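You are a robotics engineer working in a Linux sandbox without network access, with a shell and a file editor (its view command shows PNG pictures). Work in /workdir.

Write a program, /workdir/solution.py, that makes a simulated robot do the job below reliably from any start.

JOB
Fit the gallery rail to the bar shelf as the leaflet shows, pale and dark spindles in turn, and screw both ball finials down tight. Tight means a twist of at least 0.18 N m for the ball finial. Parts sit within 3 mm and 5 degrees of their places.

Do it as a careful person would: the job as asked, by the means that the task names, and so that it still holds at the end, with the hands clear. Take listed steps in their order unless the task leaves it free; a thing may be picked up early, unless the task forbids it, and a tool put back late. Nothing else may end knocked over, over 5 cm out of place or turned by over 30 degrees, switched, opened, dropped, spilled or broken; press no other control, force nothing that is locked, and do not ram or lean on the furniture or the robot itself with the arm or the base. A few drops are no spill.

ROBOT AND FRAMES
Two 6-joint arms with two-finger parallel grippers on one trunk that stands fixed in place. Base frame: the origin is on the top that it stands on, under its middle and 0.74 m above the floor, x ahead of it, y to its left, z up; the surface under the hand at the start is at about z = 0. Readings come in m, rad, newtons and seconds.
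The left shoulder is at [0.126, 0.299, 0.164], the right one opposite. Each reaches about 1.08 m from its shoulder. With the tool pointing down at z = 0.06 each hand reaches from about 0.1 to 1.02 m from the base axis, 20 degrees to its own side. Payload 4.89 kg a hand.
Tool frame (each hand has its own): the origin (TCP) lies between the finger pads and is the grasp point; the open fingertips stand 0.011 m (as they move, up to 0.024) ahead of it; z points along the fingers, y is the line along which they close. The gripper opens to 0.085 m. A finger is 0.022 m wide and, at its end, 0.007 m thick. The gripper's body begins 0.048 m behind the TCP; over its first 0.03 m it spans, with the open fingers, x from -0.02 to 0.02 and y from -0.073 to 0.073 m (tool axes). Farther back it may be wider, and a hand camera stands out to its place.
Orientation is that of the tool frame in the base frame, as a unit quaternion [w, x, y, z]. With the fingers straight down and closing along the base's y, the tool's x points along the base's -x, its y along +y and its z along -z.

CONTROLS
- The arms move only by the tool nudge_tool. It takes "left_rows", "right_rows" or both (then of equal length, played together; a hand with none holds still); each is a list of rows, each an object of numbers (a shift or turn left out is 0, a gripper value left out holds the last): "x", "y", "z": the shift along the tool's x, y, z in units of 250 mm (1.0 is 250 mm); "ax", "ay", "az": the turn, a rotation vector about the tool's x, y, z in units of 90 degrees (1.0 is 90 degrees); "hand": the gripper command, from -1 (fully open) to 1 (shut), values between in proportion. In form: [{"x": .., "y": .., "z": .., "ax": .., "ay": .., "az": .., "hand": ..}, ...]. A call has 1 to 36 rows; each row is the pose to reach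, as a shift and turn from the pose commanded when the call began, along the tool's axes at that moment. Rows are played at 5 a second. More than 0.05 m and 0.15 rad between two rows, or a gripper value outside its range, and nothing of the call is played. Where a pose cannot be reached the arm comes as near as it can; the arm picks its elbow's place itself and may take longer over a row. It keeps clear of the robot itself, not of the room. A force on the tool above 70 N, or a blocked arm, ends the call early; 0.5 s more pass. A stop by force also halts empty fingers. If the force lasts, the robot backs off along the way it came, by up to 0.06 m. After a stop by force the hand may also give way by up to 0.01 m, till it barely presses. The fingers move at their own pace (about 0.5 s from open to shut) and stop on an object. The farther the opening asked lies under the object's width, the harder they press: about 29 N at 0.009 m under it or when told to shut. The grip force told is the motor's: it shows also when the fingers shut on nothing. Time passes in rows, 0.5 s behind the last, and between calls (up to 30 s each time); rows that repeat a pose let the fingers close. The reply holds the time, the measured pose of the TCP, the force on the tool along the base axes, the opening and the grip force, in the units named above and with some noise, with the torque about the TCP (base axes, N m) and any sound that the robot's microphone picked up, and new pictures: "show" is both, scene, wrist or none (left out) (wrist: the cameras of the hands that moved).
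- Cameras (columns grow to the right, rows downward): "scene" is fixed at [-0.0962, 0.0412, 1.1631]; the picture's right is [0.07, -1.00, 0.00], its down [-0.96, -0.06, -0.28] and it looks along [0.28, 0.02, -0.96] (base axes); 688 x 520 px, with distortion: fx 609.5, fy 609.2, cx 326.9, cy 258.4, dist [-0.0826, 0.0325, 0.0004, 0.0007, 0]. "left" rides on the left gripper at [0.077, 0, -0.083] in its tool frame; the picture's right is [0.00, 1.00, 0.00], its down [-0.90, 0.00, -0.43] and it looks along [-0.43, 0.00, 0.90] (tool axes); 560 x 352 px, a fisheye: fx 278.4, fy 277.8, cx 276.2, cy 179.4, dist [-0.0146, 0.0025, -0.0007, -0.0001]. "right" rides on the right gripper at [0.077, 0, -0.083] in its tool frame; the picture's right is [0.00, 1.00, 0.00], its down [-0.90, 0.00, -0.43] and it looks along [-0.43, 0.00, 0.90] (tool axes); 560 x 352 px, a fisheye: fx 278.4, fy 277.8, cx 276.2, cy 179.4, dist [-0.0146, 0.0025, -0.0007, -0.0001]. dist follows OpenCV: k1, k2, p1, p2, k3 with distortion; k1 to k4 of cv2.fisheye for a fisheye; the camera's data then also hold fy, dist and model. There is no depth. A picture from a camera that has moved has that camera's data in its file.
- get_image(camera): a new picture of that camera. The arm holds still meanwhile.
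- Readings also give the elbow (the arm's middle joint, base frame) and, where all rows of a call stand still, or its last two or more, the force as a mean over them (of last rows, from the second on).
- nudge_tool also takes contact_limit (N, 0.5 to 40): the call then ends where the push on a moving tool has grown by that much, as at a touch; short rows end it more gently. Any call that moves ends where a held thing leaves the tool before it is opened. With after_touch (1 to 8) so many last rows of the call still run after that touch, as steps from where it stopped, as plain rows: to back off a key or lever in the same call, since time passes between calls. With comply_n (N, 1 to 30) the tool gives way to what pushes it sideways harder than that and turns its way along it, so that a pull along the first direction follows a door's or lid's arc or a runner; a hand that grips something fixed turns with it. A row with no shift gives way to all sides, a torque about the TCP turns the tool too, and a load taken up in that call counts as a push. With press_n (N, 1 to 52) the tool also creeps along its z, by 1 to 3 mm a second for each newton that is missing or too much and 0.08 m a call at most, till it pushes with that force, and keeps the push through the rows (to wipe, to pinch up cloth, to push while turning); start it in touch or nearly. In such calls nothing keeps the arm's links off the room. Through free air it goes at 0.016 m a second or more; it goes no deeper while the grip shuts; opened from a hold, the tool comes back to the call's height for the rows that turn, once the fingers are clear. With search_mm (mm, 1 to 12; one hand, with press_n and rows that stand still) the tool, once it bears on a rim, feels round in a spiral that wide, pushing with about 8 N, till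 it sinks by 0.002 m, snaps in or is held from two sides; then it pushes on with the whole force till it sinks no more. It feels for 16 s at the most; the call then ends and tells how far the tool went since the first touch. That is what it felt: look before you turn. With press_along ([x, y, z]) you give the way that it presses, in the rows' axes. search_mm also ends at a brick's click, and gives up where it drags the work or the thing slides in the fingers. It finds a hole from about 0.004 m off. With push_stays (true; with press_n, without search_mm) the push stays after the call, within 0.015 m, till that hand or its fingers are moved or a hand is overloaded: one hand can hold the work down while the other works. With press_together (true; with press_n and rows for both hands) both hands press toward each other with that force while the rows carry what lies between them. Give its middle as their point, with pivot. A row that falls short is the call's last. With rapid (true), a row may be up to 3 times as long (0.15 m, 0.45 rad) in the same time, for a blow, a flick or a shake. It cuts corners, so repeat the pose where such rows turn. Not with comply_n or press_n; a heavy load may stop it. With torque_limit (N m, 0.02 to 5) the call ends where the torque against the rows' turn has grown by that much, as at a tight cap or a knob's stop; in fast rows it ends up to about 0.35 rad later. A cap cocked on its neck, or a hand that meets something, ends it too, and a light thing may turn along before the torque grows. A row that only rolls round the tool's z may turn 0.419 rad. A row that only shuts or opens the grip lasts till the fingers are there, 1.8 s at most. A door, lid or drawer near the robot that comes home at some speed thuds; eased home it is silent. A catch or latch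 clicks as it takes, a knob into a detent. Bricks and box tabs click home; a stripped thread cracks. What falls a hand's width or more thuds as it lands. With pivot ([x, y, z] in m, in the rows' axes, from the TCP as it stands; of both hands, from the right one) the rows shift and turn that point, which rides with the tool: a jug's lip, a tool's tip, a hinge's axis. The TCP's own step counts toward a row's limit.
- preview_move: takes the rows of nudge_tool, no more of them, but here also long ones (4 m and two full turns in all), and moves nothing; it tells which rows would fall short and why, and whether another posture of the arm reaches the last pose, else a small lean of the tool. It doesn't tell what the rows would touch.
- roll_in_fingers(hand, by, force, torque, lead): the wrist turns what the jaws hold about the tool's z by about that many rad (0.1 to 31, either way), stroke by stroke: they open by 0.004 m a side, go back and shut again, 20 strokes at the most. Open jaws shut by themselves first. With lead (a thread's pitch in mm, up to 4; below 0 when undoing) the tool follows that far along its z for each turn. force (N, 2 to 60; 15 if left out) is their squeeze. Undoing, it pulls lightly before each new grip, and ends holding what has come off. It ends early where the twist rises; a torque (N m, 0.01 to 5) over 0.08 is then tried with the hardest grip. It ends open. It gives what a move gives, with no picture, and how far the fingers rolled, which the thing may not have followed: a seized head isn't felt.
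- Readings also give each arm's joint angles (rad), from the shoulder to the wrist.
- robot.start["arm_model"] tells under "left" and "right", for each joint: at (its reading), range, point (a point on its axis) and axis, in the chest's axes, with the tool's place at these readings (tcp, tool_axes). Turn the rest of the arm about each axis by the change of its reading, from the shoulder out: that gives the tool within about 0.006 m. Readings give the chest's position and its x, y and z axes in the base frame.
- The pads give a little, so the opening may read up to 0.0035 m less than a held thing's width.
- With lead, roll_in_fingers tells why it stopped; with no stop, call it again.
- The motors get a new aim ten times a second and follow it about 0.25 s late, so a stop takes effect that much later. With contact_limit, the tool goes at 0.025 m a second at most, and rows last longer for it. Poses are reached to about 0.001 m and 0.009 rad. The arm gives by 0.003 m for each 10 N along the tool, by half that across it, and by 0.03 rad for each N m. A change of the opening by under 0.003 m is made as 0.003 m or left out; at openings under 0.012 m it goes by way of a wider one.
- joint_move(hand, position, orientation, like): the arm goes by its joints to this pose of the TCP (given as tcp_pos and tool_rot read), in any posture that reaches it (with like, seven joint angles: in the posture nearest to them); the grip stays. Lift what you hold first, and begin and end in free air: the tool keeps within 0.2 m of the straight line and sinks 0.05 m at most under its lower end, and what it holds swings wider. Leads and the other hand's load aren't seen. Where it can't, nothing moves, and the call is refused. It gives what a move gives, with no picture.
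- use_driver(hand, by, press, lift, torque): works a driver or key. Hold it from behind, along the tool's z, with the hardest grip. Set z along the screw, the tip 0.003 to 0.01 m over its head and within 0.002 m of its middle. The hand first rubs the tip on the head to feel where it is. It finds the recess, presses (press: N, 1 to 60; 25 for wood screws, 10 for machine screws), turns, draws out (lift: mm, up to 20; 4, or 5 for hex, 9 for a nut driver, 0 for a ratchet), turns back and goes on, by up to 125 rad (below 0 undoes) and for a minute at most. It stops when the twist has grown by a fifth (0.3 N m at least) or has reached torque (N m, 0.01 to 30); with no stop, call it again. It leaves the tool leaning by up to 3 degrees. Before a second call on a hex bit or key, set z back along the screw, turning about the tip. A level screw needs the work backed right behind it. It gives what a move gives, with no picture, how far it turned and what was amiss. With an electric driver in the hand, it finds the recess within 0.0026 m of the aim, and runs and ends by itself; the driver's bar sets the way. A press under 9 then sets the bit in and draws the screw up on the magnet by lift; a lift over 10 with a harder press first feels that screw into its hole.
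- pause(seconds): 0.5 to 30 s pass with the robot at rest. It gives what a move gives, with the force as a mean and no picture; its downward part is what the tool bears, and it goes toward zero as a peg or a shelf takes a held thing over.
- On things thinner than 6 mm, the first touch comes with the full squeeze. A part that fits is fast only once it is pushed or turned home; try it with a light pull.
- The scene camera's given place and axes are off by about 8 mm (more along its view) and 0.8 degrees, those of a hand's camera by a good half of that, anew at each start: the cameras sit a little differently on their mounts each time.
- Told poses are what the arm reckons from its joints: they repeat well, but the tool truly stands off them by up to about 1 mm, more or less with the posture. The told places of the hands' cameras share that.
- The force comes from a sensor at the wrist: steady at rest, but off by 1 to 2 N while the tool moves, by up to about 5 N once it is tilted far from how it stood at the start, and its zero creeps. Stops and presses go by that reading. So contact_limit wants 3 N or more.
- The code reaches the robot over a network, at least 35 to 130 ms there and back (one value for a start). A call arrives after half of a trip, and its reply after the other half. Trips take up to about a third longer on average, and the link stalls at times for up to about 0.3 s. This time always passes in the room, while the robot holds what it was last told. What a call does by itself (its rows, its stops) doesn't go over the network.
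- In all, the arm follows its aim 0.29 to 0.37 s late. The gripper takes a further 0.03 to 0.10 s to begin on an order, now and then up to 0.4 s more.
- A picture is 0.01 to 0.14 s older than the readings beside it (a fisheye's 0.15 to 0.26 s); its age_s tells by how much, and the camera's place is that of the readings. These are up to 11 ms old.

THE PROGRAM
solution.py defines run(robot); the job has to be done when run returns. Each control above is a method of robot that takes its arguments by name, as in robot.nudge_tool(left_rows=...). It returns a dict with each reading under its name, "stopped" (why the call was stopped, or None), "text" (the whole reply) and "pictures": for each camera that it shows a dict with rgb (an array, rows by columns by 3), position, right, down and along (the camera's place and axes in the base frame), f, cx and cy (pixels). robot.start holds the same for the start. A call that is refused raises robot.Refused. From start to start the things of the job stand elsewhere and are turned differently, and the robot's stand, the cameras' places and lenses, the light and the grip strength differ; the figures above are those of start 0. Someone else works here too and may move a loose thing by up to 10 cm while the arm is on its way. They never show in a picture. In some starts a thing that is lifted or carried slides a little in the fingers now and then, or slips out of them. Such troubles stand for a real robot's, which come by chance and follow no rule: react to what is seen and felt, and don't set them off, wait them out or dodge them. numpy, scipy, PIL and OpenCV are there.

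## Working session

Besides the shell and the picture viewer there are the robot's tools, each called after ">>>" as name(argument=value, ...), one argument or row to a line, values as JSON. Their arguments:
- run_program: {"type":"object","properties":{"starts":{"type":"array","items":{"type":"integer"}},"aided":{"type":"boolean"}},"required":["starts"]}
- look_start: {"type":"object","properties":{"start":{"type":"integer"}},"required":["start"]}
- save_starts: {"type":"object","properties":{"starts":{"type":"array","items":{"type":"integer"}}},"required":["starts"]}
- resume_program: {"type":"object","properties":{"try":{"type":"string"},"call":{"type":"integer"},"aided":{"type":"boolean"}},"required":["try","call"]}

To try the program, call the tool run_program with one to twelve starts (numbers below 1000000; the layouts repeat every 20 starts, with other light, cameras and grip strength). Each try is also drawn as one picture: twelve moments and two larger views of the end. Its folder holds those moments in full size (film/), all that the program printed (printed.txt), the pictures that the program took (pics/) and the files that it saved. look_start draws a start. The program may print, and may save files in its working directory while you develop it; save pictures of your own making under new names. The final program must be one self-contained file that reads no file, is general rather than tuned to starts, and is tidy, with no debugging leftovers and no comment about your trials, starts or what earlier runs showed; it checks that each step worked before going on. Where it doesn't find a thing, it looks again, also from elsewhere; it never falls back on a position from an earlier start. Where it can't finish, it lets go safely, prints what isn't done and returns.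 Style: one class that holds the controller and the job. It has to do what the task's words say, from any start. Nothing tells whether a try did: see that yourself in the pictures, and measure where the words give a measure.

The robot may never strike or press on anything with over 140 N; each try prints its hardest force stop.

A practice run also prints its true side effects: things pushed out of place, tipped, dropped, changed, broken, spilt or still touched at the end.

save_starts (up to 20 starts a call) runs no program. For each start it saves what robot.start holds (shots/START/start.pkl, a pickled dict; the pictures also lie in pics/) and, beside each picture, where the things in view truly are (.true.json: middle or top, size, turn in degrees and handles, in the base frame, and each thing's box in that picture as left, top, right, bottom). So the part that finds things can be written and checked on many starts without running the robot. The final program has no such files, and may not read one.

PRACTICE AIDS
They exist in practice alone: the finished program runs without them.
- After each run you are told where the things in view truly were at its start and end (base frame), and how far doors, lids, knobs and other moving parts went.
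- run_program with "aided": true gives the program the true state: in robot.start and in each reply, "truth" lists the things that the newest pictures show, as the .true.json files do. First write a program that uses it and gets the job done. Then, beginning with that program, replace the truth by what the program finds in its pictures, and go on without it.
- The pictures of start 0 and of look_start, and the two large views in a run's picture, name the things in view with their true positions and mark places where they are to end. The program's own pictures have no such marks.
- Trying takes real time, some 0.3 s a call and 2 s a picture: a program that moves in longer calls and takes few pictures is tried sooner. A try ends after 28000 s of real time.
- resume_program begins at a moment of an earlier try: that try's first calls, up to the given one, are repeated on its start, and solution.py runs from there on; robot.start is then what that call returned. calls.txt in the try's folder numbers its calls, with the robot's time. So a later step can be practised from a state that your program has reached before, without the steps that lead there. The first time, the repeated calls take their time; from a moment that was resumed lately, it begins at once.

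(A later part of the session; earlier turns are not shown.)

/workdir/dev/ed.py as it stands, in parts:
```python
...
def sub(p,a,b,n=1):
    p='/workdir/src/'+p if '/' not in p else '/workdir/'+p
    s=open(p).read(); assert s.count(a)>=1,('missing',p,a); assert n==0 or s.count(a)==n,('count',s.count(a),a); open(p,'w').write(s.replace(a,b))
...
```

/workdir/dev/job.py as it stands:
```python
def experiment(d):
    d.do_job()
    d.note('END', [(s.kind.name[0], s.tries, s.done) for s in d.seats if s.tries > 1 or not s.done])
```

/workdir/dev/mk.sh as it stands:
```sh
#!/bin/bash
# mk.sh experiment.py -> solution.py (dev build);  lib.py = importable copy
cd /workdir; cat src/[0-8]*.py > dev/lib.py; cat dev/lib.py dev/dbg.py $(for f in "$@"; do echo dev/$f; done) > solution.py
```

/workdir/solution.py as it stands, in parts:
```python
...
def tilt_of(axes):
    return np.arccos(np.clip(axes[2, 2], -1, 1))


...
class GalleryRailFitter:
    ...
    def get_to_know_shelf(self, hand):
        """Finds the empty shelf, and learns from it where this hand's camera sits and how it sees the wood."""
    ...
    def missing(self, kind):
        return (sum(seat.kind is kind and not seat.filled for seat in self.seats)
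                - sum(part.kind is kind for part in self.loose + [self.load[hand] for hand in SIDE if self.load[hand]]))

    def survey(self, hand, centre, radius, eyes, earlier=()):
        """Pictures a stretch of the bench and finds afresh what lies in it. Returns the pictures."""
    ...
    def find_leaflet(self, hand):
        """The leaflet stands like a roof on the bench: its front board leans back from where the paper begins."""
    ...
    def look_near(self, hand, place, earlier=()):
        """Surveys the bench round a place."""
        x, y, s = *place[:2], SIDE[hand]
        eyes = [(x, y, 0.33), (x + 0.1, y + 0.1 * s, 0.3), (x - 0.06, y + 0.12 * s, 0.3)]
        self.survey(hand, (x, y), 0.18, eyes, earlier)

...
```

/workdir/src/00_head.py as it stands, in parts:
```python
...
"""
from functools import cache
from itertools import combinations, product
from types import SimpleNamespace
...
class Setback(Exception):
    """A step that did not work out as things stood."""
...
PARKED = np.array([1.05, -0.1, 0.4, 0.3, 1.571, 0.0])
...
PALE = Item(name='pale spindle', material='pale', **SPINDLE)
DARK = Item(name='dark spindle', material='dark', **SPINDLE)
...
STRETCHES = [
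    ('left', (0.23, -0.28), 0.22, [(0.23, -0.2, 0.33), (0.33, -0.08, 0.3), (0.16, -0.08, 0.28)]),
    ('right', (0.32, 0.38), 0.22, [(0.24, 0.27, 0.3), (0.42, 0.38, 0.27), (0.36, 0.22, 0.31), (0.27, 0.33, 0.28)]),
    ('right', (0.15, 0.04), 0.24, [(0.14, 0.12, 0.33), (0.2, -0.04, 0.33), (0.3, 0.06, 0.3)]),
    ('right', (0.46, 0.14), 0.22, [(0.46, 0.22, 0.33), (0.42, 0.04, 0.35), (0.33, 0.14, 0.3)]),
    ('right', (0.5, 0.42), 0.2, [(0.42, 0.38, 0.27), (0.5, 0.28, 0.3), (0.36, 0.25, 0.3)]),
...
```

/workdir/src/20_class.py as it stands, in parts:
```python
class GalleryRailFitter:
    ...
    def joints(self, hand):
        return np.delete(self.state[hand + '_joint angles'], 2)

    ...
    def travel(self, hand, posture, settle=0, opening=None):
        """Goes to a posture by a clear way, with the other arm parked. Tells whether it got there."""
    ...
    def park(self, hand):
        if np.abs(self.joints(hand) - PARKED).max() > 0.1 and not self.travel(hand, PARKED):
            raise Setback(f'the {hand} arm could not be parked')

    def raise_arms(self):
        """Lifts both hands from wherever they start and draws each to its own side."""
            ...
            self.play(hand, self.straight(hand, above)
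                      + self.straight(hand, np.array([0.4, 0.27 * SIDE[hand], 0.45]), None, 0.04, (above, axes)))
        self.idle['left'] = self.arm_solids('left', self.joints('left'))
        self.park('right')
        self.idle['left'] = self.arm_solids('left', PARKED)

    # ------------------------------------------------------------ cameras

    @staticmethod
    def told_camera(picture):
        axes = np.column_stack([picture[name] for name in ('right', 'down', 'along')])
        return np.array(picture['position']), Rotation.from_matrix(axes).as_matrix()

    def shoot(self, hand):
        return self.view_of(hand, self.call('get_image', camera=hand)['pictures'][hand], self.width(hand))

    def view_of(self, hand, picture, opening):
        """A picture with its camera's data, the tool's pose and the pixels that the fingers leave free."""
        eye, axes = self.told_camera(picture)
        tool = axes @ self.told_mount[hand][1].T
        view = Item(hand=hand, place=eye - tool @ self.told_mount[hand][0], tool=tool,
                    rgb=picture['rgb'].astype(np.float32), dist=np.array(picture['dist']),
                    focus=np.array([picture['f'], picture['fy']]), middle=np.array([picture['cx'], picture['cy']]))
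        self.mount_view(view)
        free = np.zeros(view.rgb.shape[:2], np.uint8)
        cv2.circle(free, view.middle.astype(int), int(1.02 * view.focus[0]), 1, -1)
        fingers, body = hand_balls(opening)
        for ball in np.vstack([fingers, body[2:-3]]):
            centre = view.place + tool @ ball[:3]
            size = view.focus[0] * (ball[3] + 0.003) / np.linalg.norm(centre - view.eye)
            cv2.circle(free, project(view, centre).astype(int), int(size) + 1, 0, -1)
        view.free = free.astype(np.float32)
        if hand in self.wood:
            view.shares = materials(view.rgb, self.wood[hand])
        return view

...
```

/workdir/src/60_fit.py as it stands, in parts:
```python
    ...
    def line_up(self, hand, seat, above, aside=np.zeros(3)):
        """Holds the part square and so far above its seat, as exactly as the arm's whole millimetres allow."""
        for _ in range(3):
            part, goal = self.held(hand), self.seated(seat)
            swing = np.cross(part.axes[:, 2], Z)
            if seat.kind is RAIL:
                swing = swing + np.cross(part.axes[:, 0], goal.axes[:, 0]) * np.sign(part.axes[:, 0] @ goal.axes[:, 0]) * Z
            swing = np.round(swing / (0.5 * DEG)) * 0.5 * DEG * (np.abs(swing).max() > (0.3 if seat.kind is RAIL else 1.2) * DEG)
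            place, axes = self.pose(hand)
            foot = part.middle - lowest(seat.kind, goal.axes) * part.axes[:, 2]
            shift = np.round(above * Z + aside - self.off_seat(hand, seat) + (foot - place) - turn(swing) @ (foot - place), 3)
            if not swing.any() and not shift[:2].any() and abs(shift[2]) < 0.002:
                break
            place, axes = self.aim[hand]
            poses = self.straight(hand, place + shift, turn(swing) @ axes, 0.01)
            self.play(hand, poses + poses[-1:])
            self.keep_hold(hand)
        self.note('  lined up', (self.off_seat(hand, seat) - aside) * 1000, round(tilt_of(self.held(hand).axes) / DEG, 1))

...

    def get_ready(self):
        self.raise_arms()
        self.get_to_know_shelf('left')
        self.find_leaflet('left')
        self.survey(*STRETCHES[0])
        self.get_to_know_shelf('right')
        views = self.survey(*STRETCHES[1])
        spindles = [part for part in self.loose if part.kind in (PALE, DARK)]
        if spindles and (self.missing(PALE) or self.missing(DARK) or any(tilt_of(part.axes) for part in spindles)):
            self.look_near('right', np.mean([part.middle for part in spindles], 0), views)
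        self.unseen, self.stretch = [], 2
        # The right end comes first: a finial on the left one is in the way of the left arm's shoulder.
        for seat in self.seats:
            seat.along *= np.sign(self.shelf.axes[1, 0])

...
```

```bash
cd /workdir/dev; cat > e_.py <<'EOF'
from ed import *
sub('20_class.py', """        if np.abs(self.joints(hand) - PARKED).max() > 0.1 and not self.travel(hand, PARKED):
            raise Setback(f'the {hand} arm could not be parked')
""", """        for _ in range(3):
            if np.abs(self.joints(hand) - PARKED).max() < 0.1:
                return
            self.travel(hand, PARKED)
        raise Setback(f'the {hand} arm could not be parked')
""")
sub('60_fit.py', """    def get_ready(self):
        self.raise_arms()
        self.get_to_know_shelf('left')
        self.find_leaflet('left')
        self.survey(*STRETCHES[0])
        self.get_to_know_shelf('right')
        views = self.survey(*STRETCHES[1])
        spindles = [part for part in self.loose if part.kind in (PALE, DARK)]
        if spindles and (self.missing(PALE) or self.missing(DARK) or any(tilt_of(part.axes) for part in spindles)):
            self.look_near('right', np.mean([part.middle for part in spindles], 0), views)
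""", """    @staticmethod
    def persist(step, *arguments):
        \"\"\"Takes a step, up to three times if it meets with setbacks.\"\"\"
        for _ in range(2):
            with suppress(Setback):
                return step(*arguments)
        return step(*arguments)

    def get_ready(self):
        \"\"\"Calibrates both cameras, and finds the shelf, the leaflet and the parts.\"\"\"
        self.persist(self.raise_arms)
        self.persist(self.get_to_know_shelf, 'left')
        self.persist(self.find_leaflet, 'left')
        self.persist(self.survey, *STRETCHES[0])
        self.persist(self.get_to_know_shelf, 'right')
        views = self.persist(self.survey, *STRETCHES[1])
        spindles = [part for part in self.loose if part.kind in (PALE, DARK)]
        if spindles and (self.missing(PALE) or self.missing(DARK) or any(tilt_of(part.axes) for part in spindles)):
            self.persist(self.look_near, 'right', np.mean([part.middle for part in spindles], 0), views)
""")
sub('00_head.py', "from functools import cache\n", "from contextlib import suppress\nfrom functools import cache\n")
EOF
cat ed.py; python e_.py; rm e_.py; ./mk.sh job.py; cd ..; python -c "import ast;ast.parse(open('solution.py').read())"; cat dev/sum.sh; sed -n 1,60p dev/mock.py
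```

```text
import sys
def sub(p,a,b,n=1):
    p='/workdir/src/'+p if '/' not in p else '/workdir/'+p
    s=open(p).read(); assert s.count(a)>=1,('missing',p,a); assert n==0 or s.count(a)==n,('count',s.count(a),a); open(p,'w').write(s.replace(a,b))
def between(p,a,b,new):
    p='/workdir/src/'+p if '/' not in p else '/workdir/'+p
    s=open(p).read(); i=s.index(a); j=s.index(b,i) if b else len(s); open(p,'w').write(s[:i]+new+s[j:])
#!/bin/bash
# sum.sh RUN -> setbacks per start
cd /workdir
for d in $(ls -d runs/$1_* | sort -t t -k3 -n); do echo "== ${d#runs/} $(grep ' END ' $d/log.txt | cut -c1-140)"; grep "SETBACK\|Traceback\|Error\|NOTE\|NOT ARR" $d/log.txt | sed 's/ #[0-9]*\]/]/; s/\(NOT ARRIVED [a-z]*\).*/\1/; s/^\[\([0-9]*\) [0-9]*\]/\1/' | cut -c1-${2:-120} | awk '{k=$0; sub(/^[0-9]* /,"",k); if(!(k in n)){o[++m]=k; f[k]=$1} n[k]++} END{for(i=1;i<=m;i++) print "  " f[o[i]], o[i], (n[o[i]]>1 ? "x" n[o[i]] : "")}'; done
# dry run of the start-up moves with blank pictures, to catch slips of the pen
import pickle, numpy as np, sys
exec(open('/workdir/solution.py').read())
class Mock:
    class Refused(Exception): pass
    def __init__(s,n):
        s.start=pickle.load(open(f'/workdir/shots/{n}/start.pkl','rb')); s.st=dict(s.start); s.f=GalleryRailFitter(s); s.t=0
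    def nudge_tool(s,left_rows=None,right_rows=None,**k):
        for h,rows in(('left',left_rows),('right',right_rows)):
            if not rows: continue
            assert len(rows)<=36
            p,R=s.f.pose(h); lp,lR=p,R
            for r in rows:
                P=p+R@np.array([r.get(a,0) for a in'xyz'])*.25; Q=R@turn(np.array([r.get(a,0) for a in('ax','ay','az')])*np.pi/2)
                assert np.linalg.norm(P-lp)<.05 and np.linalg.norm(turn_of(lR.T@Q))<.15
                lp,lR=P,Q
                if 'hand' in r: s.st[h+'_gripper_width']=(1-r['hand'])*.0425
            q,ok=s.f.postures(h,P,Q)
            x,y,z,w=Rotation.from_matrix(Q).as_quat()
            s.st.update({h+'_tcp_pos':list(P),h+'_tool_rot':[w,x,y,z],h+'_joint angles':np.insert(q,2,0)}); s.t+=len(rows)*.2+.7
        s.st['time_s']=s.t; s.f.state.update(s.st)
        return dict(s.st,stopped=None,text='')
    def get_image(s,camera): return dict(s.st,stopped=None,text='')
if __name__=='__main__': run(Mock(0))
```

```bash
cd /workdir/dev; python - <<'EOF'
from ed import *
sub('20_class.py', """        for _ in range(3):
            if np.abs(self.joints(hand) - PARKED).max() < 0.1:
                return
            self.travel(hand, PARKED)
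        raise Setback(f'the {hand} arm could not be parked')
""", """        tries = 0
        while np.abs(self.joints(hand) - PARKED).max() > 0.1:
            if tries == 2:
                raise Setback(f'the {hand} arm could not be parked')
            self.travel(hand, PARKED)
            tries += 1
""")
EOF
./mk.sh job.py; cd ..; python -c "import ast;ast.parse(open('solution.py').read())"; cat dev/tp.py | head -40; cd dev; timeout 500 python tp.py 0 6 2>&1 | tail -30
```

```text
# offline planner test on the survey data
from data import *
import time,sys
class P(GalleryRailFitter):
    def note(s,*a): pass
    def describe(s,p): return ''
import data; data.GalleryRailFitter=P
def world(n):
    f,S,T=load(n)
    for hand in SIDE:
        f.shelf=f.spot_shelf(views(f,S,'over',hand)[0]); f.calibrate(hand,views(f,S,'over cal',hand),f.shelf); f.shelf_level[hand]=.034
    for s in f.seats: s.along*=np.sign(f.shelf.axes[1,0])
    t=[t for t in T if 'leaflet' in t['name']][0]; ax=turn(t['yaw']*DEG*Z); L=ax@turn(-LEAFLET_LEAN*X)
    f.leaflet=box(np.array(t['centre'])*[1,1,0]-.0965*ax[:,1]+L@[0,.08,.143],L,[.44,.172,.3]); f.unseen=[]
    for tags,st in (('parts',STRETCHES[0]),('spin rail',STRETCHES[1])):
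        V=views(f,S,tags); c=np.append(st[1],.02)
        if tags!='parts': f.detect_rail(V,c,st[2])
        for k in ((POST,FINIAL) if tags=='parts' else (PALE,DARK)): f.detect_turned(k,V,c,st[2],f.missing(k))
        f.map_clutter(V,c,st[2])
    for h in SIDE: f.state[h+'_joint angles']=np.insert(PARKED,2,0)
    return f
if __name__=='__main__':
  for n in map(int,sys.argv[1:]):
    f=world(n); f.hand='right'; s='%d n%d'%(n,len(f.loose)); t0=time.time(); tm=0
    for seat in f.seats:
        s+=' '+seat.kind.name.split()[-1][0].upper()
        for it in range(4):
            parts=[p for p in f.loose if p.kind is seat.kind]
            if not parts: s+=' NONE'; break
            part=min(parts,key=lambda p:(p is not getattr(f,'last',None),p.middle[1]*(1 if seat.kind in(PALE,DARK) else -1))); t1=time.time()
            m=f.next_move(SIDE,part,seat); tm=max(tm,time.time()-t1); f.loose.remove(part)
            if not m: s+=' FAIL'; break
            w=m.take; f.hand=m.hand; lean=np.arctan2(w.hold.axes[0,2],-w.hold.axes[2,2])/DEG
            s+=' %s%d/%.1f'%(m.hand[0],round(lean),w.cost)+('' if w.fits else '*')
            if m.seat: break
            g=m.goal
            if g.kind is RAIL_ON_EDGE: g=resting(RAIL,g.middle,1)[0]
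            f.loose.append(g); f.last=g
        seat.filled=True
    print(s,'%.0fs max %.1f'%(time.time()-t0,tm),flush=True)
0 n12 S r-12/0.2 S r-12/0.4 S r-25/0.6 S r-25/0.9 S r-12/0.2 S r-12/0.3 S r-25/0.4 P l0/0.1 P l0/0.1 R r0/0.1 F l-90/2.4 l55/0.9 l0/0.1 F l0/0.1 5s max 2.4
6 n12 S r-12/0.2 S r-12/0.2 S r0/0.2 S r-12/0.4 S r-12/0.2 S r0/0.1 S r-12/0.2 P l0/0.1 P l-55/0.8 r0/0.1 R r0/0.1 F l-45/1.5 l0/0.1 F l-90/1.4 l-45/0.8 r-12/0.2 6s max 2.3
```

>>> run_program(
  starts=[14,25,17,2,26,0,8,9,12,15,16,18],
  aided=true,
)

```text
start 14: the program ran to its end; ended at 1601 s after 465 calls; force stops 0; side effects: none; picture: runs/026_start14/film.png
truly, at the start (base frame, m): bar shelf middle [0.197, 0.098, 0.06], turned -96.0 degrees; pale spindle middle [0.193, 0.499, 0.053], turned -88.0 degrees; dark spindle middle [0.253, 0.501, 0.053], turned -88.0 degrees; pale spindle middle [0.195, 0.449, 0.053], turned -88.0 degrees; dark spindle middle [0.255, 0.451, 0.053], turned -88.0 degrees; pale spindle middle [0.197, 0.399, 0.053], turned -88.0 degrees; dark spindle middle [0.257, 0.401, 0.053], turned -88.0 degrees; pale spindle middle [0.199, 0.349, 0.053], turned -88.0 degrees; end post middle [0.148, -0.158, 0.03], turned -64.0 degrees; end post middle [0.118, -0.247, 0.011], turned 84.0 degrees; hand rail middle [0.366, 0.362, 0.021], turned -98.0 degrees; ball finial middle [0.19, -0.175, 0.026], turned -90.0 degrees; ball finial middle [0.312, -0.171, 0.013], turned 94.0 degrees; spindle block middle [0.226, 0.425, 0.011], turned -88.0 degrees; rail rest middle [0.366, 0.362, 0.007], turned -98.0 degrees; gallery rail leaflet middle [0.509, -0.296, 0.133], turned -88.0 degrees
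truly, at the end (base frame, m): bar shelf middle [0.194, 0.099, 0.06], turned -96.0 degrees; pale spindle middle [0.152, 0.23, 0.066], turned -109.0 degrees; dark spindle middle [0.148, 0.188, 0.066], turned 61.0 degrees; pale spindle middle [0.143, 0.146, 0.066], turned -13.0 degrees; dark spindle middle [0.139, 0.104, 0.066], turned -164.0 degrees; pale spindle middle [0.134, 0.063, 0.066], turned 2.0 degrees; dark spindle middle [0.13, 0.021, 0.066], turned 17.0 degrees; end post middle [0.157, 0.272, 0.064], turned 135.0 degrees; hand rail middle [0.139, 0.105, 0.101], turned -96.0 degrees; ball finial middle [0.121, -0.062, 0.125], turned -147.0 degrees; ball finial middle [0.157, 0.272, 0.125], turned 103.0 degrees

start 25: the program ran to its end; ended at 1660 s after 749 calls; force stops 0; side effects: gr spindle2 on the floor; picture: runs/026_start25/film.png
truly, at the start (base frame, m): bar shelf middle [0.188, 0.096, 0.06], turned -92.0 degrees; pale spindle middle [0.208, 0.503, 0.053], turned -95.0 degrees; dark spindle middle [0.268, 0.498, 0.053], turned -95.0 degrees; pale spindle middle [0.204, 0.453, 0.053], turned -95.0 degrees; dark spindle middle [0.263, 0.448, 0.053], turned -95.0 degrees; pale spindle middle [0.199, 0.403, 0.053], turned -95.0 degrees; dark spindle middle [0.259, 0.398, 0.053], turned -95.0 degrees; pale spindle middle [0.195, 0.353, 0.053], turned -95.0 degrees; end post middle [0.307, -0.118, 0.011], turned -24.0 degrees; end post middle [0.245, -0.322, 0.013], turned -169.0 degrees; hand rail middle [0.371, 0.475, 0.021], turned 79.0 degrees; ball finial middle [0.166, -0.168, 0.022], turned -67.0 degrees; ball finial middle [0.152, -0.288, 0.015], turned -114.0 degrees; gallery rail leaflet middle [0.508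, -0.274, 0.133], turned -93.0 degrees; rail rest middle [0.348, 0.388, 0.007], turned -91.0 degrees; spindle block middle [0.231, 0.425, 0.011], turned -95.0 degrees
truly, at the end (base frame, m): bar shelf middle [0.188, 0.096, 0.06], turned -92.0 degrees; pale spindle middle [0.135, 0.14, 0.066], turned -5.0 degrees; dark spindle middle [0.268, 0.497, 0.053], turned -95.0 degrees; dark spindle middle [0.263, 0.448, 0.053], turned -95.0 degrees; pale spindle middle [0.131, 0.056, 0.066], turned -35.0 degrees; dark spindle middle [0.259, 0.398, 0.053], turned -95.0 degrees; pale spindle middle [0.129, -0.028, 0.066], turned -20.0 degrees; end post middle [0.307, -0.118, 0.011], turned -24.0 degrees; end post middle [0.245, -0.322, 0.013], turned -169.0 degrees; hand rail middle [0.371, 0.475, 0.021], turned 79.0 degrees; ball finial middle [0.166, -0.168, 0.022], turned -67.0 degrees; ball finial middle [0.152, -0.288, 0.015], turned -114.0 degrees
Stopped: no loose pale spindle was found. Not done: pale spindle, dark spindle, dark spindle, dark spindle, end post, end post, hand rail, ball finial, ball finial.

start 17: the program ran to its end; ended at 1836 s after 502 calls; force stops 0; side effects: none; picture: runs/026_start17/film.png
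truly, at the start (base frame, m): bar shelf middle [0.225, 0.047, 0.06], turned -89.0 degrees; pale spindle middle [0.24, 0.44, 0.053], turned -90.0 degrees; dark spindle middle [0.3, 0.44, 0.053], turned -90.0 degrees; pale spindle middle [0.24, 0.39, 0.053], turned -90.0 degrees; dark spindle middle [0.3, 0.39, 0.053], turned -90.0 degrees; pale spindle middle [0.24, 0.34, 0.053], turned -90.0 degrees; dark spindle middle [0.3, 0.34, 0.053], turned -90.0 degrees; pale spindle middle [0.24, 0.29, 0.053], turned -90.0 degrees; end post middle [0.327, -0.193, 0.039], turned 103.0 degrees; end post middle [0.367, -0.275, 0.011], turned -90.0 degrees; hand rail middle [0.435, 0.338, 0.02], turned -109.0 degrees; ball finial middle [0.24, -0.164, 0.016], turned 90.0 degrees; ball finial middle [0.274, -0.367, 0.013], turned -119.0 degrees; gallery rail leaflet middle [0.548, -0.309, 0.133], turned -88.0 degrees; rail rest middle [0.416, 0.319, 0.007], turned -95.0 degrees; spindle block middle [0.27, 0.365, 0.011], turned -90.0 degrees
truly, at the end (base frame, m): bar shelf middle [0.221, 0.05, 0.06], turned -90.0 degrees; pale spindle middle [0.165, 0.175, 0.066], turned -90.0 degrees; dark spindle middle [0.165, 0.133, 0.066], turned -75.0 degrees; pale spindle middle [0.166, 0.091, 0.066], turned -15.0 degrees; dark spindle middle [0.166, 0.049, 0.066], turned 45.0 degrees; pale spindle middle [0.167, 0.007, 0.066], turned 0.0 degrees; dark spindle middle [0.167, -0.035, 0.066], turned 143.0 degrees; pale spindle middle [0.167, -0.077, 0.066], turned -150.0 degrees; end post middle [0.167, -0.119, 0.064], turned 111.0 degrees; end post middle [0.165, 0.217, 0.064], turned -120.0 degrees; hand rail middle [0.166, 0.049, 0.101], turned -90.0 degrees; ball finial middle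 [0.165, 0.217, 0.125], turned -80.0 degrees; ball finial middle [0.168, -0.119, 0.125], turned -124.0 degrees

start 2: the program ran to its end; ended at 1734 s after 540 calls; force stops 0; side effects: none; picture: runs/026_start2/film.png
truly, at the start (base frame, m): bar shelf middle [0.182, 0.046, 0.06], turned -93.0 degrees; pale spindle middle [0.209, 0.453, 0.053], turned -93.0 degrees; dark spindle middle [0.269, 0.449, 0.053], turned -93.0 degrees; pale spindle middle [0.206, 0.403, 0.053], turned -93.0 degrees; dark spindle middle [0.266, 0.399, 0.053], turned -93.0 degrees; pale spindle middle [0.203, 0.353, 0.053], turned -93.0 degrees; dark spindle middle [0.263, 0.349, 0.053], turned -93.0 degrees; pale spindle middle [0.2, 0.303, 0.053], turned -93.0 degrees; end post middle [0.317, -0.32, 0.011], turned -98.0 degrees; end post middle [0.147, -0.319, 0.03], turned -116.0 degrees; hand rail middle [0.354, 0.383, 0.021], turned -90.0 degrees; ball finial middle [0.147, -0.173, 0.013], turned 118.0 degrees; ball finial middle [0.243, -0.174, 0.017], turned 107.0 degrees; gallery rail leaflet middle [0.508, -0.335, 0.133], turned -94.0 degrees; rail rest middle [0.354, 0.383, 0.007], turned -90.0 degrees; net curtain middle [0.541, 0.629, 0.67], its own corners [[0.422, 0.64, 0.17], [0.641, 0.635, 0.163], [0.663, 0.631, 1.163], [0.44, 0.628, 1.17]], 1% lying open
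truly, at the end (base frame, m): bar shelf middle [0.181, 0.047, 0.06], turned -93.0 degrees; pale spindle middle [0.132, 0.176, 0.066], turned -104.0 degrees; dark spindle middle [0.13, 0.134, 0.066], turned -139.0 degrees; pale spindle middle [0.128, 0.091, 0.066], turned -5.0 degrees; dark spindle middle [0.126, 0.049, 0.066], turned 29.0 degrees; pale spindle middle [0.124, 0.007, 0.066], turned -18.0 degrees; dark spindle middle [0.122, -0.034, 0.066], turned -103.0 degrees; pale spindle middle [0.12, -0.076, 0.066], turned -34.0 degrees; end post middle [0.134, 0.217, 0.064], turned 168.0 degrees; end post middle [0.118, -0.119, 0.064], turned -81.0 degrees; hand rail middle [0.126, 0.05, 0.101], turned -93.0 degrees; ball finial middle [0.134, 0.217, 0.125], turned -88.0 degrees; ball finial middle [0.118, -0.118, 0.125], turned 84.0 degrees

start 26: the program ran to its end; ended at 1606 s after 469 calls; force stops 0; side effects: none; picture: runs/026_start26/film.png
truly, at the start (base frame, m): bar shelf middle [0.206, -0.01, 0.06], turned -84.0 degrees; pale spindle middle [0.2, 0.393, 0.053], turned -87.0 degrees; dark spindle middle [0.26, 0.396, 0.053], turned -87.0 degrees; pale spindle middle [0.203, 0.343, 0.053], turned -87.0 degrees; dark spindle middle [0.262, 0.346, 0.053], turned -87.0 degrees; pale spindle middle [0.205, 0.293, 0.053], turned -87.0 degrees; dark spindle middle [0.265, 0.296, 0.053], turned -87.0 degrees; pale spindle middle [0.208, 0.243, 0.053], turned -87.0 degrees; end post middle [0.25, -0.298, 0.039], turned -78.0 degrees; end post middle [0.227, -0.425, 0.012], turned 175.0 degrees; hand rail middle [0.371, 0.364, 0.021], turned 90.0 degrees; ball finial middle [0.164, -0.26, 0.022], turned 28.0 degrees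; ball finial middle [0.217, -0.242, 0.022], turned 125.0 degrees; gallery rail leaflet middle [0.511, -0.275, 0.133], turned -87.0 degrees; rail rest middle [0.363, 0.298, 0.007], turned -86.0 degrees; spindle block middle [0.234, 0.32, 0.011], turned -87.0 degrees
truly, at the end (base frame, m): bar shelf middle [0.204, -0.01, 0.06], turned -84.0 degrees; pale spindle middle [0.137, 0.11, 0.066], turned -87.0 degrees; dark spindle middle [0.141, 0.068, 0.066], turned 107.0 degrees; pale spindle middle [0.145, 0.026, 0.066], turned 3.0 degrees; dark spindle middle [0.15, -0.015, 0.066], turned -57.0 degrees; pale spindle middle [0.153, -0.058, 0.066], turned -132.0 degrees; dark spindle middle [0.158, -0.099, 0.066], turned 33.0 degrees; pale spindle middle [0.162, -0.141, 0.066], turned 93.0 degrees; end post middle [0.165, -0.183, 0.064], turned -20.0 degrees; end post middle [0.133, 0.151, 0.064], turned -134.0 degrees; hand rail middle [0.149, -0.016, 0.101], turned 95.0 degrees; ball finial middle [0.133, 0.152, 0.125], turned 110.0 degrees; ball finial middle [0.165, -0.183, 0.125], turned -114.0 degrees

start 0: the program ran to its end; ended at 1696 s after 492 calls; force stops 0; side effects: none; picture: runs/026_start0/film.png
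truly, at the start (base frame, m): bar shelf middle [0.251, 0.053, 0.06], turned -94.0 degrees; pale spindle middle [0.19, 0.49, 0.053], turned -90.0 degrees; dark spindle middle [0.25, 0.49, 0.053], turned -90.0 degrees; pale spindle middle [0.19, 0.44, 0.053], turned -90.0 degrees; dark spindle middle [0.25, 0.44, 0.053], turned -90.0 degrees; pale spindle middle [0.19, 0.39, 0.053], turned -90.0 degrees; dark spindle middle [0.25, 0.39, 0.053], turned -90.0 degrees; pale spindle middle [0.19, 0.34, 0.053], turned -90.0 degrees; end post middle [0.212, -0.265, 0.039], turned 110.0 degrees; end post middle [0.248, -0.212, 0.039], turned -115.0 degrees; hand rail middle [0.387, 0.366, 0.017], turned -100.0 degrees; ball finial middle [0.18, -0.155, 0.022], turned 64.0 degrees; ball finial middle [0.139, -0.274, 0.017], turned -156.0 degrees; gallery rail leaflet middle [0.507, -0.291, 0.133], turned -87.0 degrees; rail rest middle [0.348, 0.372, 0.007], turned -82.0 degrees; spindle block middle [0.22, 0.415, 0.011], turned -90.0 degrees
truly, at the end (base frame, m): bar shelf middle [0.245, 0.049, 0.06], turned -95.0 degrees; pale spindle middle [0.202, 0.18, 0.066], turned -106.0 degrees; dark spindle middle [0.198, 0.138, 0.066], turned 59.0 degrees; pale spindle middle [0.194, 0.096, 0.066], turned -32.0 degrees; dark spindle middle [0.19, 0.055, 0.066], turned 25.0 degrees; pale spindle middle [0.187, 0.013, 0.066], turned -17.0 degrees; dark spindle middle [0.183, -0.029, 0.066], turned 101.0 degrees; pale spindle middle [0.178, -0.071, 0.066], turned 50.0 degrees; end post middle [0.206, 0.221, 0.064], turned -147.0 degrees; end post middle [0.175, -0.112, 0.064], turned -70.0 degrees; hand rail middle [0.19, 0.054, 0.101], turned -95.0 degrees; ball finial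 middle [0.206, 0.222, 0.125], turned -51.0 degrees; ball finial middle [0.175, -0.113, 0.125], turned -110.0 degrees

start 8: the program ran to its end; ended at 1417 s after 442 calls; force stops 0; side effects: none; picture: runs/026_start8/film.png
truly, at the start (base frame, m): bar shelf middle [0.215, 0.044, 0.06], turned -103.0 degrees; pale spindle middle [0.24, 0.44, 0.053], turned -90.0 degrees; dark spindle middle [0.3, 0.44, 0.053], turned -90.0 degrees; pale spindle middle [0.24, 0.39, 0.053], turned -90.0 degrees; dark spindle middle [0.3, 0.39, 0.053], turned -90.0 degrees; pale spindle middle [0.24, 0.34, 0.053], turned -90.0 degrees; dark spindle middle [0.3, 0.34, 0.053], turned -90.0 degrees; pale spindle middle [0.24, 0.29, 0.053], turned -90.0 degrees; end post middle [0.232, -0.381, 0.011], turned 1.0 degrees; end post middle [0.32, -0.311, 0.039], turned 83.0 degrees; hand rail middle [0.389, 0.405, 0.021], turned -89.0 degrees; ball finial middle [0.24, -0.225, 0.026], turned -90.0 degrees; ball finial middle [0.367, -0.18, 0.013], turned 78.0 degrees; gallery rail leaflet middle [0.566, -0.291, 0.133], turned -93.0 degrees; rail rest middle [0.389, 0.405, 0.007], turned -89.0 degrees; spindle block middle [0.27, 0.365, 0.011], turned -90.0 degrees
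truly, at the end (base frame, m): bar shelf middle [0.213, 0.045, 0.06], turned -103.0 degrees; pale spindle middle [0.189, 0.181, 0.066], turned 165.0 degrees; dark spindle middle [0.179, 0.14, 0.066], turned -106.0 degrees; pale spindle middle [0.169, 0.099, 0.066], turned -15.0 degrees; dark spindle middle [0.159, 0.058, 0.066], turned -164.0 degrees; pale spindle middle [0.149, 0.017, 0.066], turned -180.0 degrees; dark spindle middle [0.14, -0.023, 0.066], turned 15.0 degrees; pale spindle middle [0.13, -0.064, 0.066], turned -23.0 degrees; end post middle [0.199, 0.222, 0.064], turned -72.0 degrees; end post middle [0.12, -0.106, 0.064], turned -176.0 degrees; hand rail middle [0.16, 0.059, 0.101], turned 76.0 degrees; ball finial middle [0.12, -0.105, 0.125], turned -42.0 degrees; ball finial middle [0.199, 0.222, 0.125], turned -112.0 degrees

start 9: the program ran to its end; ended at 1456 s after 420 calls; force stops 0; side effects: none; picture: runs/026_start9/film.png
truly, at the start (base frame, m): bar shelf middle [0.205, 0.094, 0.06], turned -88.0 degrees; pale spindle middle [0.19, 0.49, 0.053], turned -90.0 degrees; dark spindle middle [0.25, 0.49, 0.053], turned -90.0 degrees; pale spindle middle [0.19, 0.44, 0.053], turned -90.0 degrees; dark spindle middle [0.25, 0.44, 0.053], turned -90.0 degrees; pale spindle middle [0.19, 0.39, 0.053], turned -90.0 degrees; dark spindle middle [0.25, 0.39, 0.053], turned -90.0 degrees; pale spindle middle [0.19, 0.34, 0.053], turned -90.0 degrees; end post middle [0.27, -0.18, 0.039], turned 9.0 degrees; end post middle [0.259, -0.267, 0.039], turned -94.0 degrees; hand rail middle [0.381, 0.412, 0.021], turned -86.0 degrees; ball finial middle [0.171, -0.155, 0.022], turned 130.0 degrees; ball finial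 middle [0.293, -0.143, 0.017], turned -11.0 degrees; gallery rail leaflet middle [0.503, -0.275, 0.133], turned -92.0 degrees; rail rest middle [0.381, 0.412, 0.007], turned -86.0 degrees
truly, at the end (base frame, m): bar shelf middle [0.202, 0.094, 0.06], turned -89.0 degrees; pale spindle middle [0.144, 0.219, 0.066], turned -86.0 degrees; dark spindle middle [0.145, 0.177, 0.066], turned 59.0 degrees; pale spindle middle [0.146, 0.135, 0.066], turned -16.0 degrees; dark spindle middle [0.147, 0.093, 0.066], turned 31.0 degrees; pale spindle middle [0.148, 0.051, 0.066], turned -15.0 degrees; dark spindle middle [0.149, 0.009, 0.066], turned 75.0 degrees; pale spindle middle [0.15, -0.033, 0.066], turned -4.0 degrees; end post middle [0.151, -0.075, 0.064], turned -54.0 degrees; end post middle [0.143, 0.261, 0.064], turned 146.0 degrees; hand rail middle [0.147, 0.093, 0.101], turned -89.0 degrees; ball finial middle [0.143, 0.261, 0.125], turned -160.0 degrees; ball finial middle [0.151, -0.075, 0.125], turned 16.0 degrees

start 12: the program ran to its end; ended at 1758 s after 539 calls; force stops 0; side effects: none; picture: runs/026_start12/film.png
truly, at the start (base frame, m): bar shelf middle [0.208, 0.044, 0.06], turned -89.0 degrees; pale spindle middle [0.249, 0.462, 0.053], turned -90.0 degrees; dark spindle middle [0.309, 0.462, 0.053], turned -90.0 degrees; pale spindle middle [0.249, 0.412, 0.053], turned -90.0 degrees; dark spindle middle [0.309, 0.412, 0.053], turned -90.0 degrees; pale spindle middle [0.249, 0.362, 0.053], turned -90.0 degrees; dark spindle middle [0.309, 0.362, 0.053], turned -90.0 degrees; pale spindle middle [0.249, 0.312, 0.053], turned -90.0 degrees; end post middle [0.214, -0.246, 0.039], turned 21.0 degrees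; end post middle [0.342, -0.24, 0.03], turned 159.0 degrees; hand rail middle [0.432, 0.436, 0.021], turned -103.0 degrees; ball finial middle [0.184, -0.192, 0.013], turned 171.0 degrees; ball finial middle [0.214, -0.341, 0.015], turned -131.0 degrees; gallery rail leaflet middle [0.561, -0.247, 0.133], turned -92.0 degrees; rail rest middle [0.407, 0.363, 0.007], turned -95.0 degrees; spindle block middle [0.279, 0.387, 0.011], turned -90.0 degrees
truly, at the end (base frame, m): bar shelf middle [0.206, 0.044, 0.06], turned -89.0 degrees; pale spindle middle [0.149, 0.169, 0.066], turned -105.0 degrees; dark spindle middle [0.149, 0.127, 0.066], turned -90.0 degrees; pale spindle middle [0.15, 0.085, 0.066], turned -14.0 degrees; dark spindle middle [0.15, 0.043, 0.066], turned -32.0 degrees; pale spindle middle [0.151, 0.001, 0.066], turned -60.0 degrees; dark spindle middle [0.152, -0.041, 0.066], turned 165.0 degrees; pale spindle middle [0.152, -0.083, 0.066], turned 45.0 degrees; end post middle [0.153, -0.125, 0.064], turned 51.0 degrees; end post middle [0.149, 0.211, 0.064], turned 24.0 degrees; hand rail middle [0.151, 0.044, 0.101], turned 91.0 degrees; ball finial middle [0.153, -0.125, 0.125], turned 48.0 degrees; ball finial middle [0.149, 0.211, 0.125], turned 29.0 degrees

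start 15: the program ran to its end; ended at 1461 s after 425 calls; force stops 0; side effects: none; picture: runs/026_start15/film.png
truly, at the start (base frame, m): bar shelf middle [0.201, 0.037, 0.06], turned -83.0 degrees; pale spindle middle [0.203, 0.447, 0.053], turned -87.0 degrees; dark spindle middle [0.263, 0.45, 0.053], turned -87.0 degrees; pale spindle middle [0.206, 0.397, 0.053], turned -87.0 degrees; dark spindle middle [0.266, 0.4, 0.053], turned -87.0 degrees; pale spindle middle [0.208, 0.347, 0.053], turned -87.0 degrees; dark spindle middle [0.268, 0.35, 0.053], turned -87.0 degrees; pale spindle middle [0.211, 0.297, 0.053], turned -87.0 degrees; end post middle [0.254, -0.386, 0.013], turned -25.0 degrees; end post middle [0.113, -0.263, 0.011], turned -91.0 degrees; hand rail middle [0.354, 0.377, 0.021], turned -96.0 degrees; ball finial middle [0.19, -0.225, 0.026], turned -90.0 degrees; ball finial middle [0.307, -0.233, 0.017], turned 0.0 degrees; rail rest middle [0.354, 0.377, 0.007], turned -96.0 degrees; gallery rail leaflet middle [0.494, -0.305, 0.133], turned -89.0 degrees; net curtain middle [0.541, 0.629, 0.67], its own corners [[0.422, 0.64, 0.17], [0.641, 0.635, 0.163], [0.663, 0.631, 1.163], [0.44, 0.628, 1.17]], 1% lying open
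truly, at the end (base frame, m): bar shelf middle [0.199, 0.038, 0.06], turned -83.0 degrees; pale spindle middle [0.129, 0.156, 0.066], turned -88.0 degrees; dark spindle middle [0.134, 0.115, 0.066], turned -146.0 degrees; pale spindle middle [0.139, 0.073, 0.066], turned 3.0 degrees; dark spindle middle [0.144, 0.031, 0.066], turned 168.0 degrees; pale spindle middle [0.15, -0.011, 0.066], turned -12.0 degrees; dark spindle middle [0.155, -0.052, 0.066], turned 138.0 degrees; pale spindle middle [0.16, -0.093, 0.066], turned 35.0 degrees; end post middle [0.123, 0.198, 0.064], turned 37.0 degrees; end post middle [0.166, -0.135, 0.064], turned 180.0 degrees; hand rail middle [0.144, 0.031, 0.101], turned -83.0 degrees; ball finial middle [0.123, 0.198, 0.125], turned -173.0 degrees; ball finial middle [0.165, -0.135, 0.125], turned -52.0 degrees

start 16: the program ran to its end; ended at 2262 s after 756 calls; force stops 0; side effects: none; picture: runs/026_start16/film.png
truly, at the start (base frame, m): bar shelf middle [0.212, 0.057, 0.06], turned -104.0 degrees; pale spindle middle [0.206, 0.499, 0.053], turned -93.0 degrees; dark spindle middle [0.266, 0.497, 0.053], turned -93.0 degrees; pale spindle middle [0.204, 0.45, 0.053], turned -93.0 degrees; dark spindle middle [0.264, 0.447, 0.053], turned -93.0 degrees; pale spindle middle [0.202, 0.4, 0.053], turned -93.0 degrees; dark spindle middle [0.262, 0.397, 0.053], turned -93.0 degrees; pale spindle middle [0.199, 0.35, 0.053], turned -93.0 degrees; end post middle [0.221, -0.207, 0.039], turned -173.0 degrees; end post middle [0.185, -0.299, 0.03], turned -111.0 degrees; hand rail middle [0.379, 0.363, 0.017], turned 84.0 degrees; ball finial middle [0.197, -0.157, 0.022], turned -27.0 degrees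; ball finial middle [0.088, -0.212, 0.013], turned -23.0 degrees; net curtain middle [0.541, 0.679, 0.67], its own corners [[0.423, 0.696, 0.17], [0.641, 0.685, 0.164], [0.663, 0.681, 1.163], [0.44, 0.678, 1.17]], 1% lying open; rail rest middle [0.356, 0.374, 0.007], turned -84.0 degrees
truly, at the end (base frame, m): bar shelf middle [0.21, 0.056, 0.06], turned -104.0 degrees; pale spindle middle [0.167, 0.11, 0.066], turned -17.0 degrees; dark spindle middle [0.157, 0.069, 0.066], turned 41.0 degrees; pale spindle middle [0.147, 0.028, 0.066], turned -10.0 degrees; dark spindle middle [0.137, -0.012, 0.066], turned 87.0 degrees; pale spindle middle [0.127, -0.053, 0.066], turned -3.0 degrees; end post middle [0.117, -0.094, 0.064], turned 107.0 degrees; hand rail middle [0.157, 0.068, 0.101], turned 76.0 degrees; ball finial middle [0.117, -0.094, 0.125], turned -175.0 degrees; ball finial middle [0.197, 0.232, 0.125], turned -112.0 degrees

start 18: the program ran to its end; ended at 1464 s after 435 calls; force stops 0; side effects: none; picture: runs/026_start18/film.png
truly, at the start (base frame, m): bar shelf middle [0.228, 0.041, 0.06], turned -91.0 degrees; pale spindle middle [0.253, 0.447, 0.053], turned -91.0 degrees; dark spindle middle [0.313, 0.445, 0.053], turned -91.0 degrees; pale spindle middle [0.252, 0.397, 0.053], turned -91.0 degrees; dark spindle middle [0.312, 0.395, 0.053], turned -91.0 degrees; pale spindle middle [0.251, 0.347, 0.053], turned -91.0 degrees; dark spindle middle [0.311, 0.345, 0.053], turned -91.0 degrees; pale spindle middle [0.25, 0.297, 0.053], turned -91.0 degrees; end post middle [0.368, -0.167, 0.011], turned -15.0 degrees; end post middle [0.251, -0.215, 0.039], turned -28.0 degrees; hand rail middle [0.425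, 0.408, 0.017], turned 103.0 degrees; ball finial middle [0.237, -0.289, 0.022], turned 131.0 degrees; ball finial middle [0.32, -0.35, 0.013], turned -96.0 degrees; rail rest middle [0.395, 0.375, 0.007], turned -91.0 degrees; gallery rail leaflet middle [0.557, -0.349, 0.133], turned -89.0 degrees; spindle block middle [0.281, 0.371, 0.011], turned -91.0 degrees
truly, at the end (base frame, m): bar shelf middle [0.226, 0.042, 0.06], turned -92.0 degrees; pale spindle middle [0.172, 0.085, 0.066], turned -17.0 degrees; dark spindle middle [0.17, 0.043, 0.066], turned -77.0 degrees; pale spindle middle [0.17, 0.001, 0.066], turned -92.0 degrees; dark spindle middle [0.168, -0.04, 0.066], turned 119.0 degrees; pale spindle middle [0.167, -0.082, 0.066], turned 134.0 degrees; end post middle [0.166, -0.124, 0.064], turned 16.0 degrees; hand rail middle [0.171, 0.043, 0.101], turned 88.0 degrees; ball finial middle [0.166, -0.124, 0.125], turned -132.0 degrees; ball finial middle [0.175, 0.211, 0.125], turned 7.0 degrees
```

```bash
cd /workdir; dev/sum.sh 026 130
```

```text
== 026_start0 [492 1696 #136] END [('b', 2, np.True_), ('b', 5, np.True_)]
== 026_start2 [540 1734 #147] END [('e', 2, True), ('b', 2, np.True_), ('b', 10, np.True_)]
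  398 SETBACK the fingers stopped 6 mm short of the ball finial 
  453 SETBACK the right arm was stopped on its way: stopped in row 12 (right hand): the held thing left the tool; the commanded pose 
== 026_start8 [442 1417 #124] END [('e', 2, True), ('b', 2, np.True_), ('b', 3, np.True_)]
== 026_start9 [420 1456 #116] END [('b', 2, np.True_), ('b', 3, np.True_)]
  110 NOTE right hand out of reach, approached as far as the arm can: row 12 (row 12: the arm would meet the robot's body 
== 026_start12 [539 1758 #153] END [('b', 7, np.True_), ('b', 5, np.True_)]
  361 NOTE heard: thud 
  361 SETBACK the left arm was stopped on its way: stopped in row 15 (left hand): the held thing left the tool; the commanded pose i 
  388 SETBACK the fingers stopped 5 mm short of the ball finial 
  469 SETBACK the left arm was stopped on its way: stopped in row 11 (left hand): the held thing left the tool; the commanded pose i 
== 026_start14 [465 1600 #124] END [('e', 2, True), ('b', 2, np.True_), ('b', 4, np.True_)]
  426 SETBACK the ball finial was not where it had been 
== 026_start15 [425 1461 #116] END [('e', 2, True), ('e', 2, True), ('b', 2, np.True_), ('b', 2, np.True_)]
== 026_start16 [756 2262 #184] END [('d', 5, True), ('h', 2, True), ('b', 5, np.True_), ('b', 5, np.True_)]
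  227 NOTE heard: thud x2
  227 SETBACK the right arm was stopped on its way: stopped in row 15 (right hand): the held thing left the tool; the commanded pose 
  293 SETBACK the spindle did not find its hole x3
  529 SETBACK the right arm was stopped on its way: stopped in row 5 (right hand): the held thing left the tool; the commanded pose  
  617 SETBACK the ball finial has been moved 
  684 SETBACK the left arm was stopped on its way: stopped in row 11 (left hand): the held thing left the tool; the commanded pose i 
== 026_start17 [502 1836 #135] END [('e', 2, True), ('b', 3, np.True_), ('b', 7, np.True_)]
  455 SETBACK the ball finial was not where it had been 
  490 SETBACK the finial did not come down tight 
== 026_start18 [435 1464 #119] END [('e', 2, True), ('b', 3, np.True_), ('b', 3, np.True_)]
== 026_start25 [749 1660 #316] END [('p', 2, True), ('p', 15, False), ('d', 0, False), ('d', 0, False), ('d', 0, False), ('e', 0, False), ('e', 0, False), 
  127 NOTE heard: thud 
  205 SETBACK no loose pale spindle was found x14
== 026_start26 [469 1606 #129] END [('e', 2, True), ('b', 3, np.True_), ('b', 5, np.True_)]
  398 SETBACK the fingers stopped 26 mm short of the ball finial 
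```

```bash
cd /workdir; grep -n "STEP\|SETBACK\|move\|STOPPED\|NOTE\|gripped\|sank\|lined" runs/026_start25/log.txt | cut -c1-200 | head -80
```

```text
16:[47 152 #18] STEP pale spindle 0.126 1
18:[53 169 #21] move right lean -12 open 32 cost 0.2/0.7 to seat [128.6 -28.1  65.5] t0
20:[57 179 #22]   gripped 0.0145 [ 0.3 -1.2  0.7] [ 0.5 -0.   0.5]
22:[61 188 #23]   lined up [-0.2 -0.  32.2] 0.1
23:[62 191 #23]   sank [12.1  0.2  9.8] [ 0.7 -0.5  0.3]
24:[65 195 #23]   lined up [-0.5 -0.2 12.8] 0.0
26:[67 199 #23]   sank [-0.2  0.2 -0.2] [-0.7 -1.  -0.1]
29:[71 206 #24] STEP pale spindle 0.042 1
31:[78 232 #27] move right lean -12 open 32 cost 0.5/0.8 to seat [131.2  55.9  65.5] t0
33:[84 255 #28]   gripped 0.0145 [ 0.3 -0.1 -0.3] [-0.4 -0.6 -0.1]
35:[90 265 #29]   lined up [-0.9  0.3 32.4] 0.1
36:[91 268 #29]   sank [11.1  0.2  9.7] [-0.5 -0.6 -0.2]
37:[92 270 #29]   lined up [ 0.1 -0.5 12.4] 0.1
40:[95 276 #29]   sank [-0.2  0.5  0. ] [-0.4 -0.9  1. ]
44:[99 281 #30] STEP pale spindle -0.042 1
46:[106 304 #33] move right lean -25 open 32 cost 0.4/0.8 to seat [134.6 139.6  65.5] t0
48:[111 318 #34]   gripped 0.0148 [-1.3 -0.8  1.7] [-1.1 -0.3 -1.4]
50:[115 328 #35]   lined up [-0.  -0.4 31.8] 0.3
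51:[116 332 #35]   sank [11.8 -0.7  9.1] [ 0.4 -1.   0.8]
52:[118 334 #35]   lined up [-0.4 -0.5 13. ] 0.3
58:[124 345 #35]   sank [1.3 1.6 0.9] [-0.7 -1.3  0.3]
59:[127 352 #35] NOTE heard: thud
65:[141 380 #42] STEP pale spindle -0.042 2
67:[149 408 #45] move right lean -25 open 32 cost 0.8/1.1 to seat [134.5 139.4  65.5] t0
69:[153 420 #46]   gripped 0.0145 [-0.5 -0.3  1.2] [ 0.1 -0.6 -0.9]
71:[157 430 #47]   lined up [ 0.1  0.  31.7] 0.5
72:[158 434 #47]   sank [12.3  0.2  9.9] [-0.5 -1.4  0.8]
73:[159 435 #47]   lined up [-0.  -0.4 12.7] 0.5
75:[161 440 #47]   sank [-0.  -0.2 -0.1] [ 0.3 -0.9  0.4]
80:[165 446 #48] STEP pale spindle -0.126 1
94:[205 529 #67] SETBACK no loose pale spindle was found
95:[205 529 #67] STEP pale spindle -0.126 2
108:[246 613 #86] SETBACK no loose pale spindle was found
109:[246 613 #86] STEP pale spindle -0.126 3
122:[287 693 #105] SETBACK no loose pale spindle was found
123:[287 693 #105] STEP pale spindle -0.126 4
140:[329 783 #124] SETBACK no loose pale spindle was found
141:[329 783 #124] STEP pale spindle -0.126 5
158:[373 880 #144] SETBACK no loose pale spindle was found
159:[373 880 #144] STEP pale spindle -0.126 6
174:[414 966 #163] SETBACK no loose pale spindle was found
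175:[414 966 #163] STEP pale spindle -0.126 7
187:[455 1050 #182] SETBACK no loose pale spindle was found
188:[455 1050 #182] STEP pale spindle -0.126 8
201:[496 1130 #201] SETBACK no loose pale spindle was found
202:[496 1130 #201] STEP pale spindle -0.126 9
219:[538 1219 #220] SETBACK no loose pale spindle was found
220:[538 1219 #220] STEP pale spindle -0.126 10
237:[582 1315 #240] SETBACK no loose pale spindle was found
238:[582 1315 #240] STEP pale spindle -0.126 11
254:[623 1401 #259] SETBACK no loose pale spindle was found
255:[623 1401 #259] STEP pale spindle -0.126 12
268:[664 1486 #278] SETBACK no loose pale spindle was found
269:[664 1486 #278] STEP pale spindle -0.126 13
283:[705 1566 #297] SETBACK no loose pale spindle was found
284:[705 1566 #297] STEP pale spindle -0.126 14
301:[747 1654 #316] SETBACK no loose pale spindle was found
```

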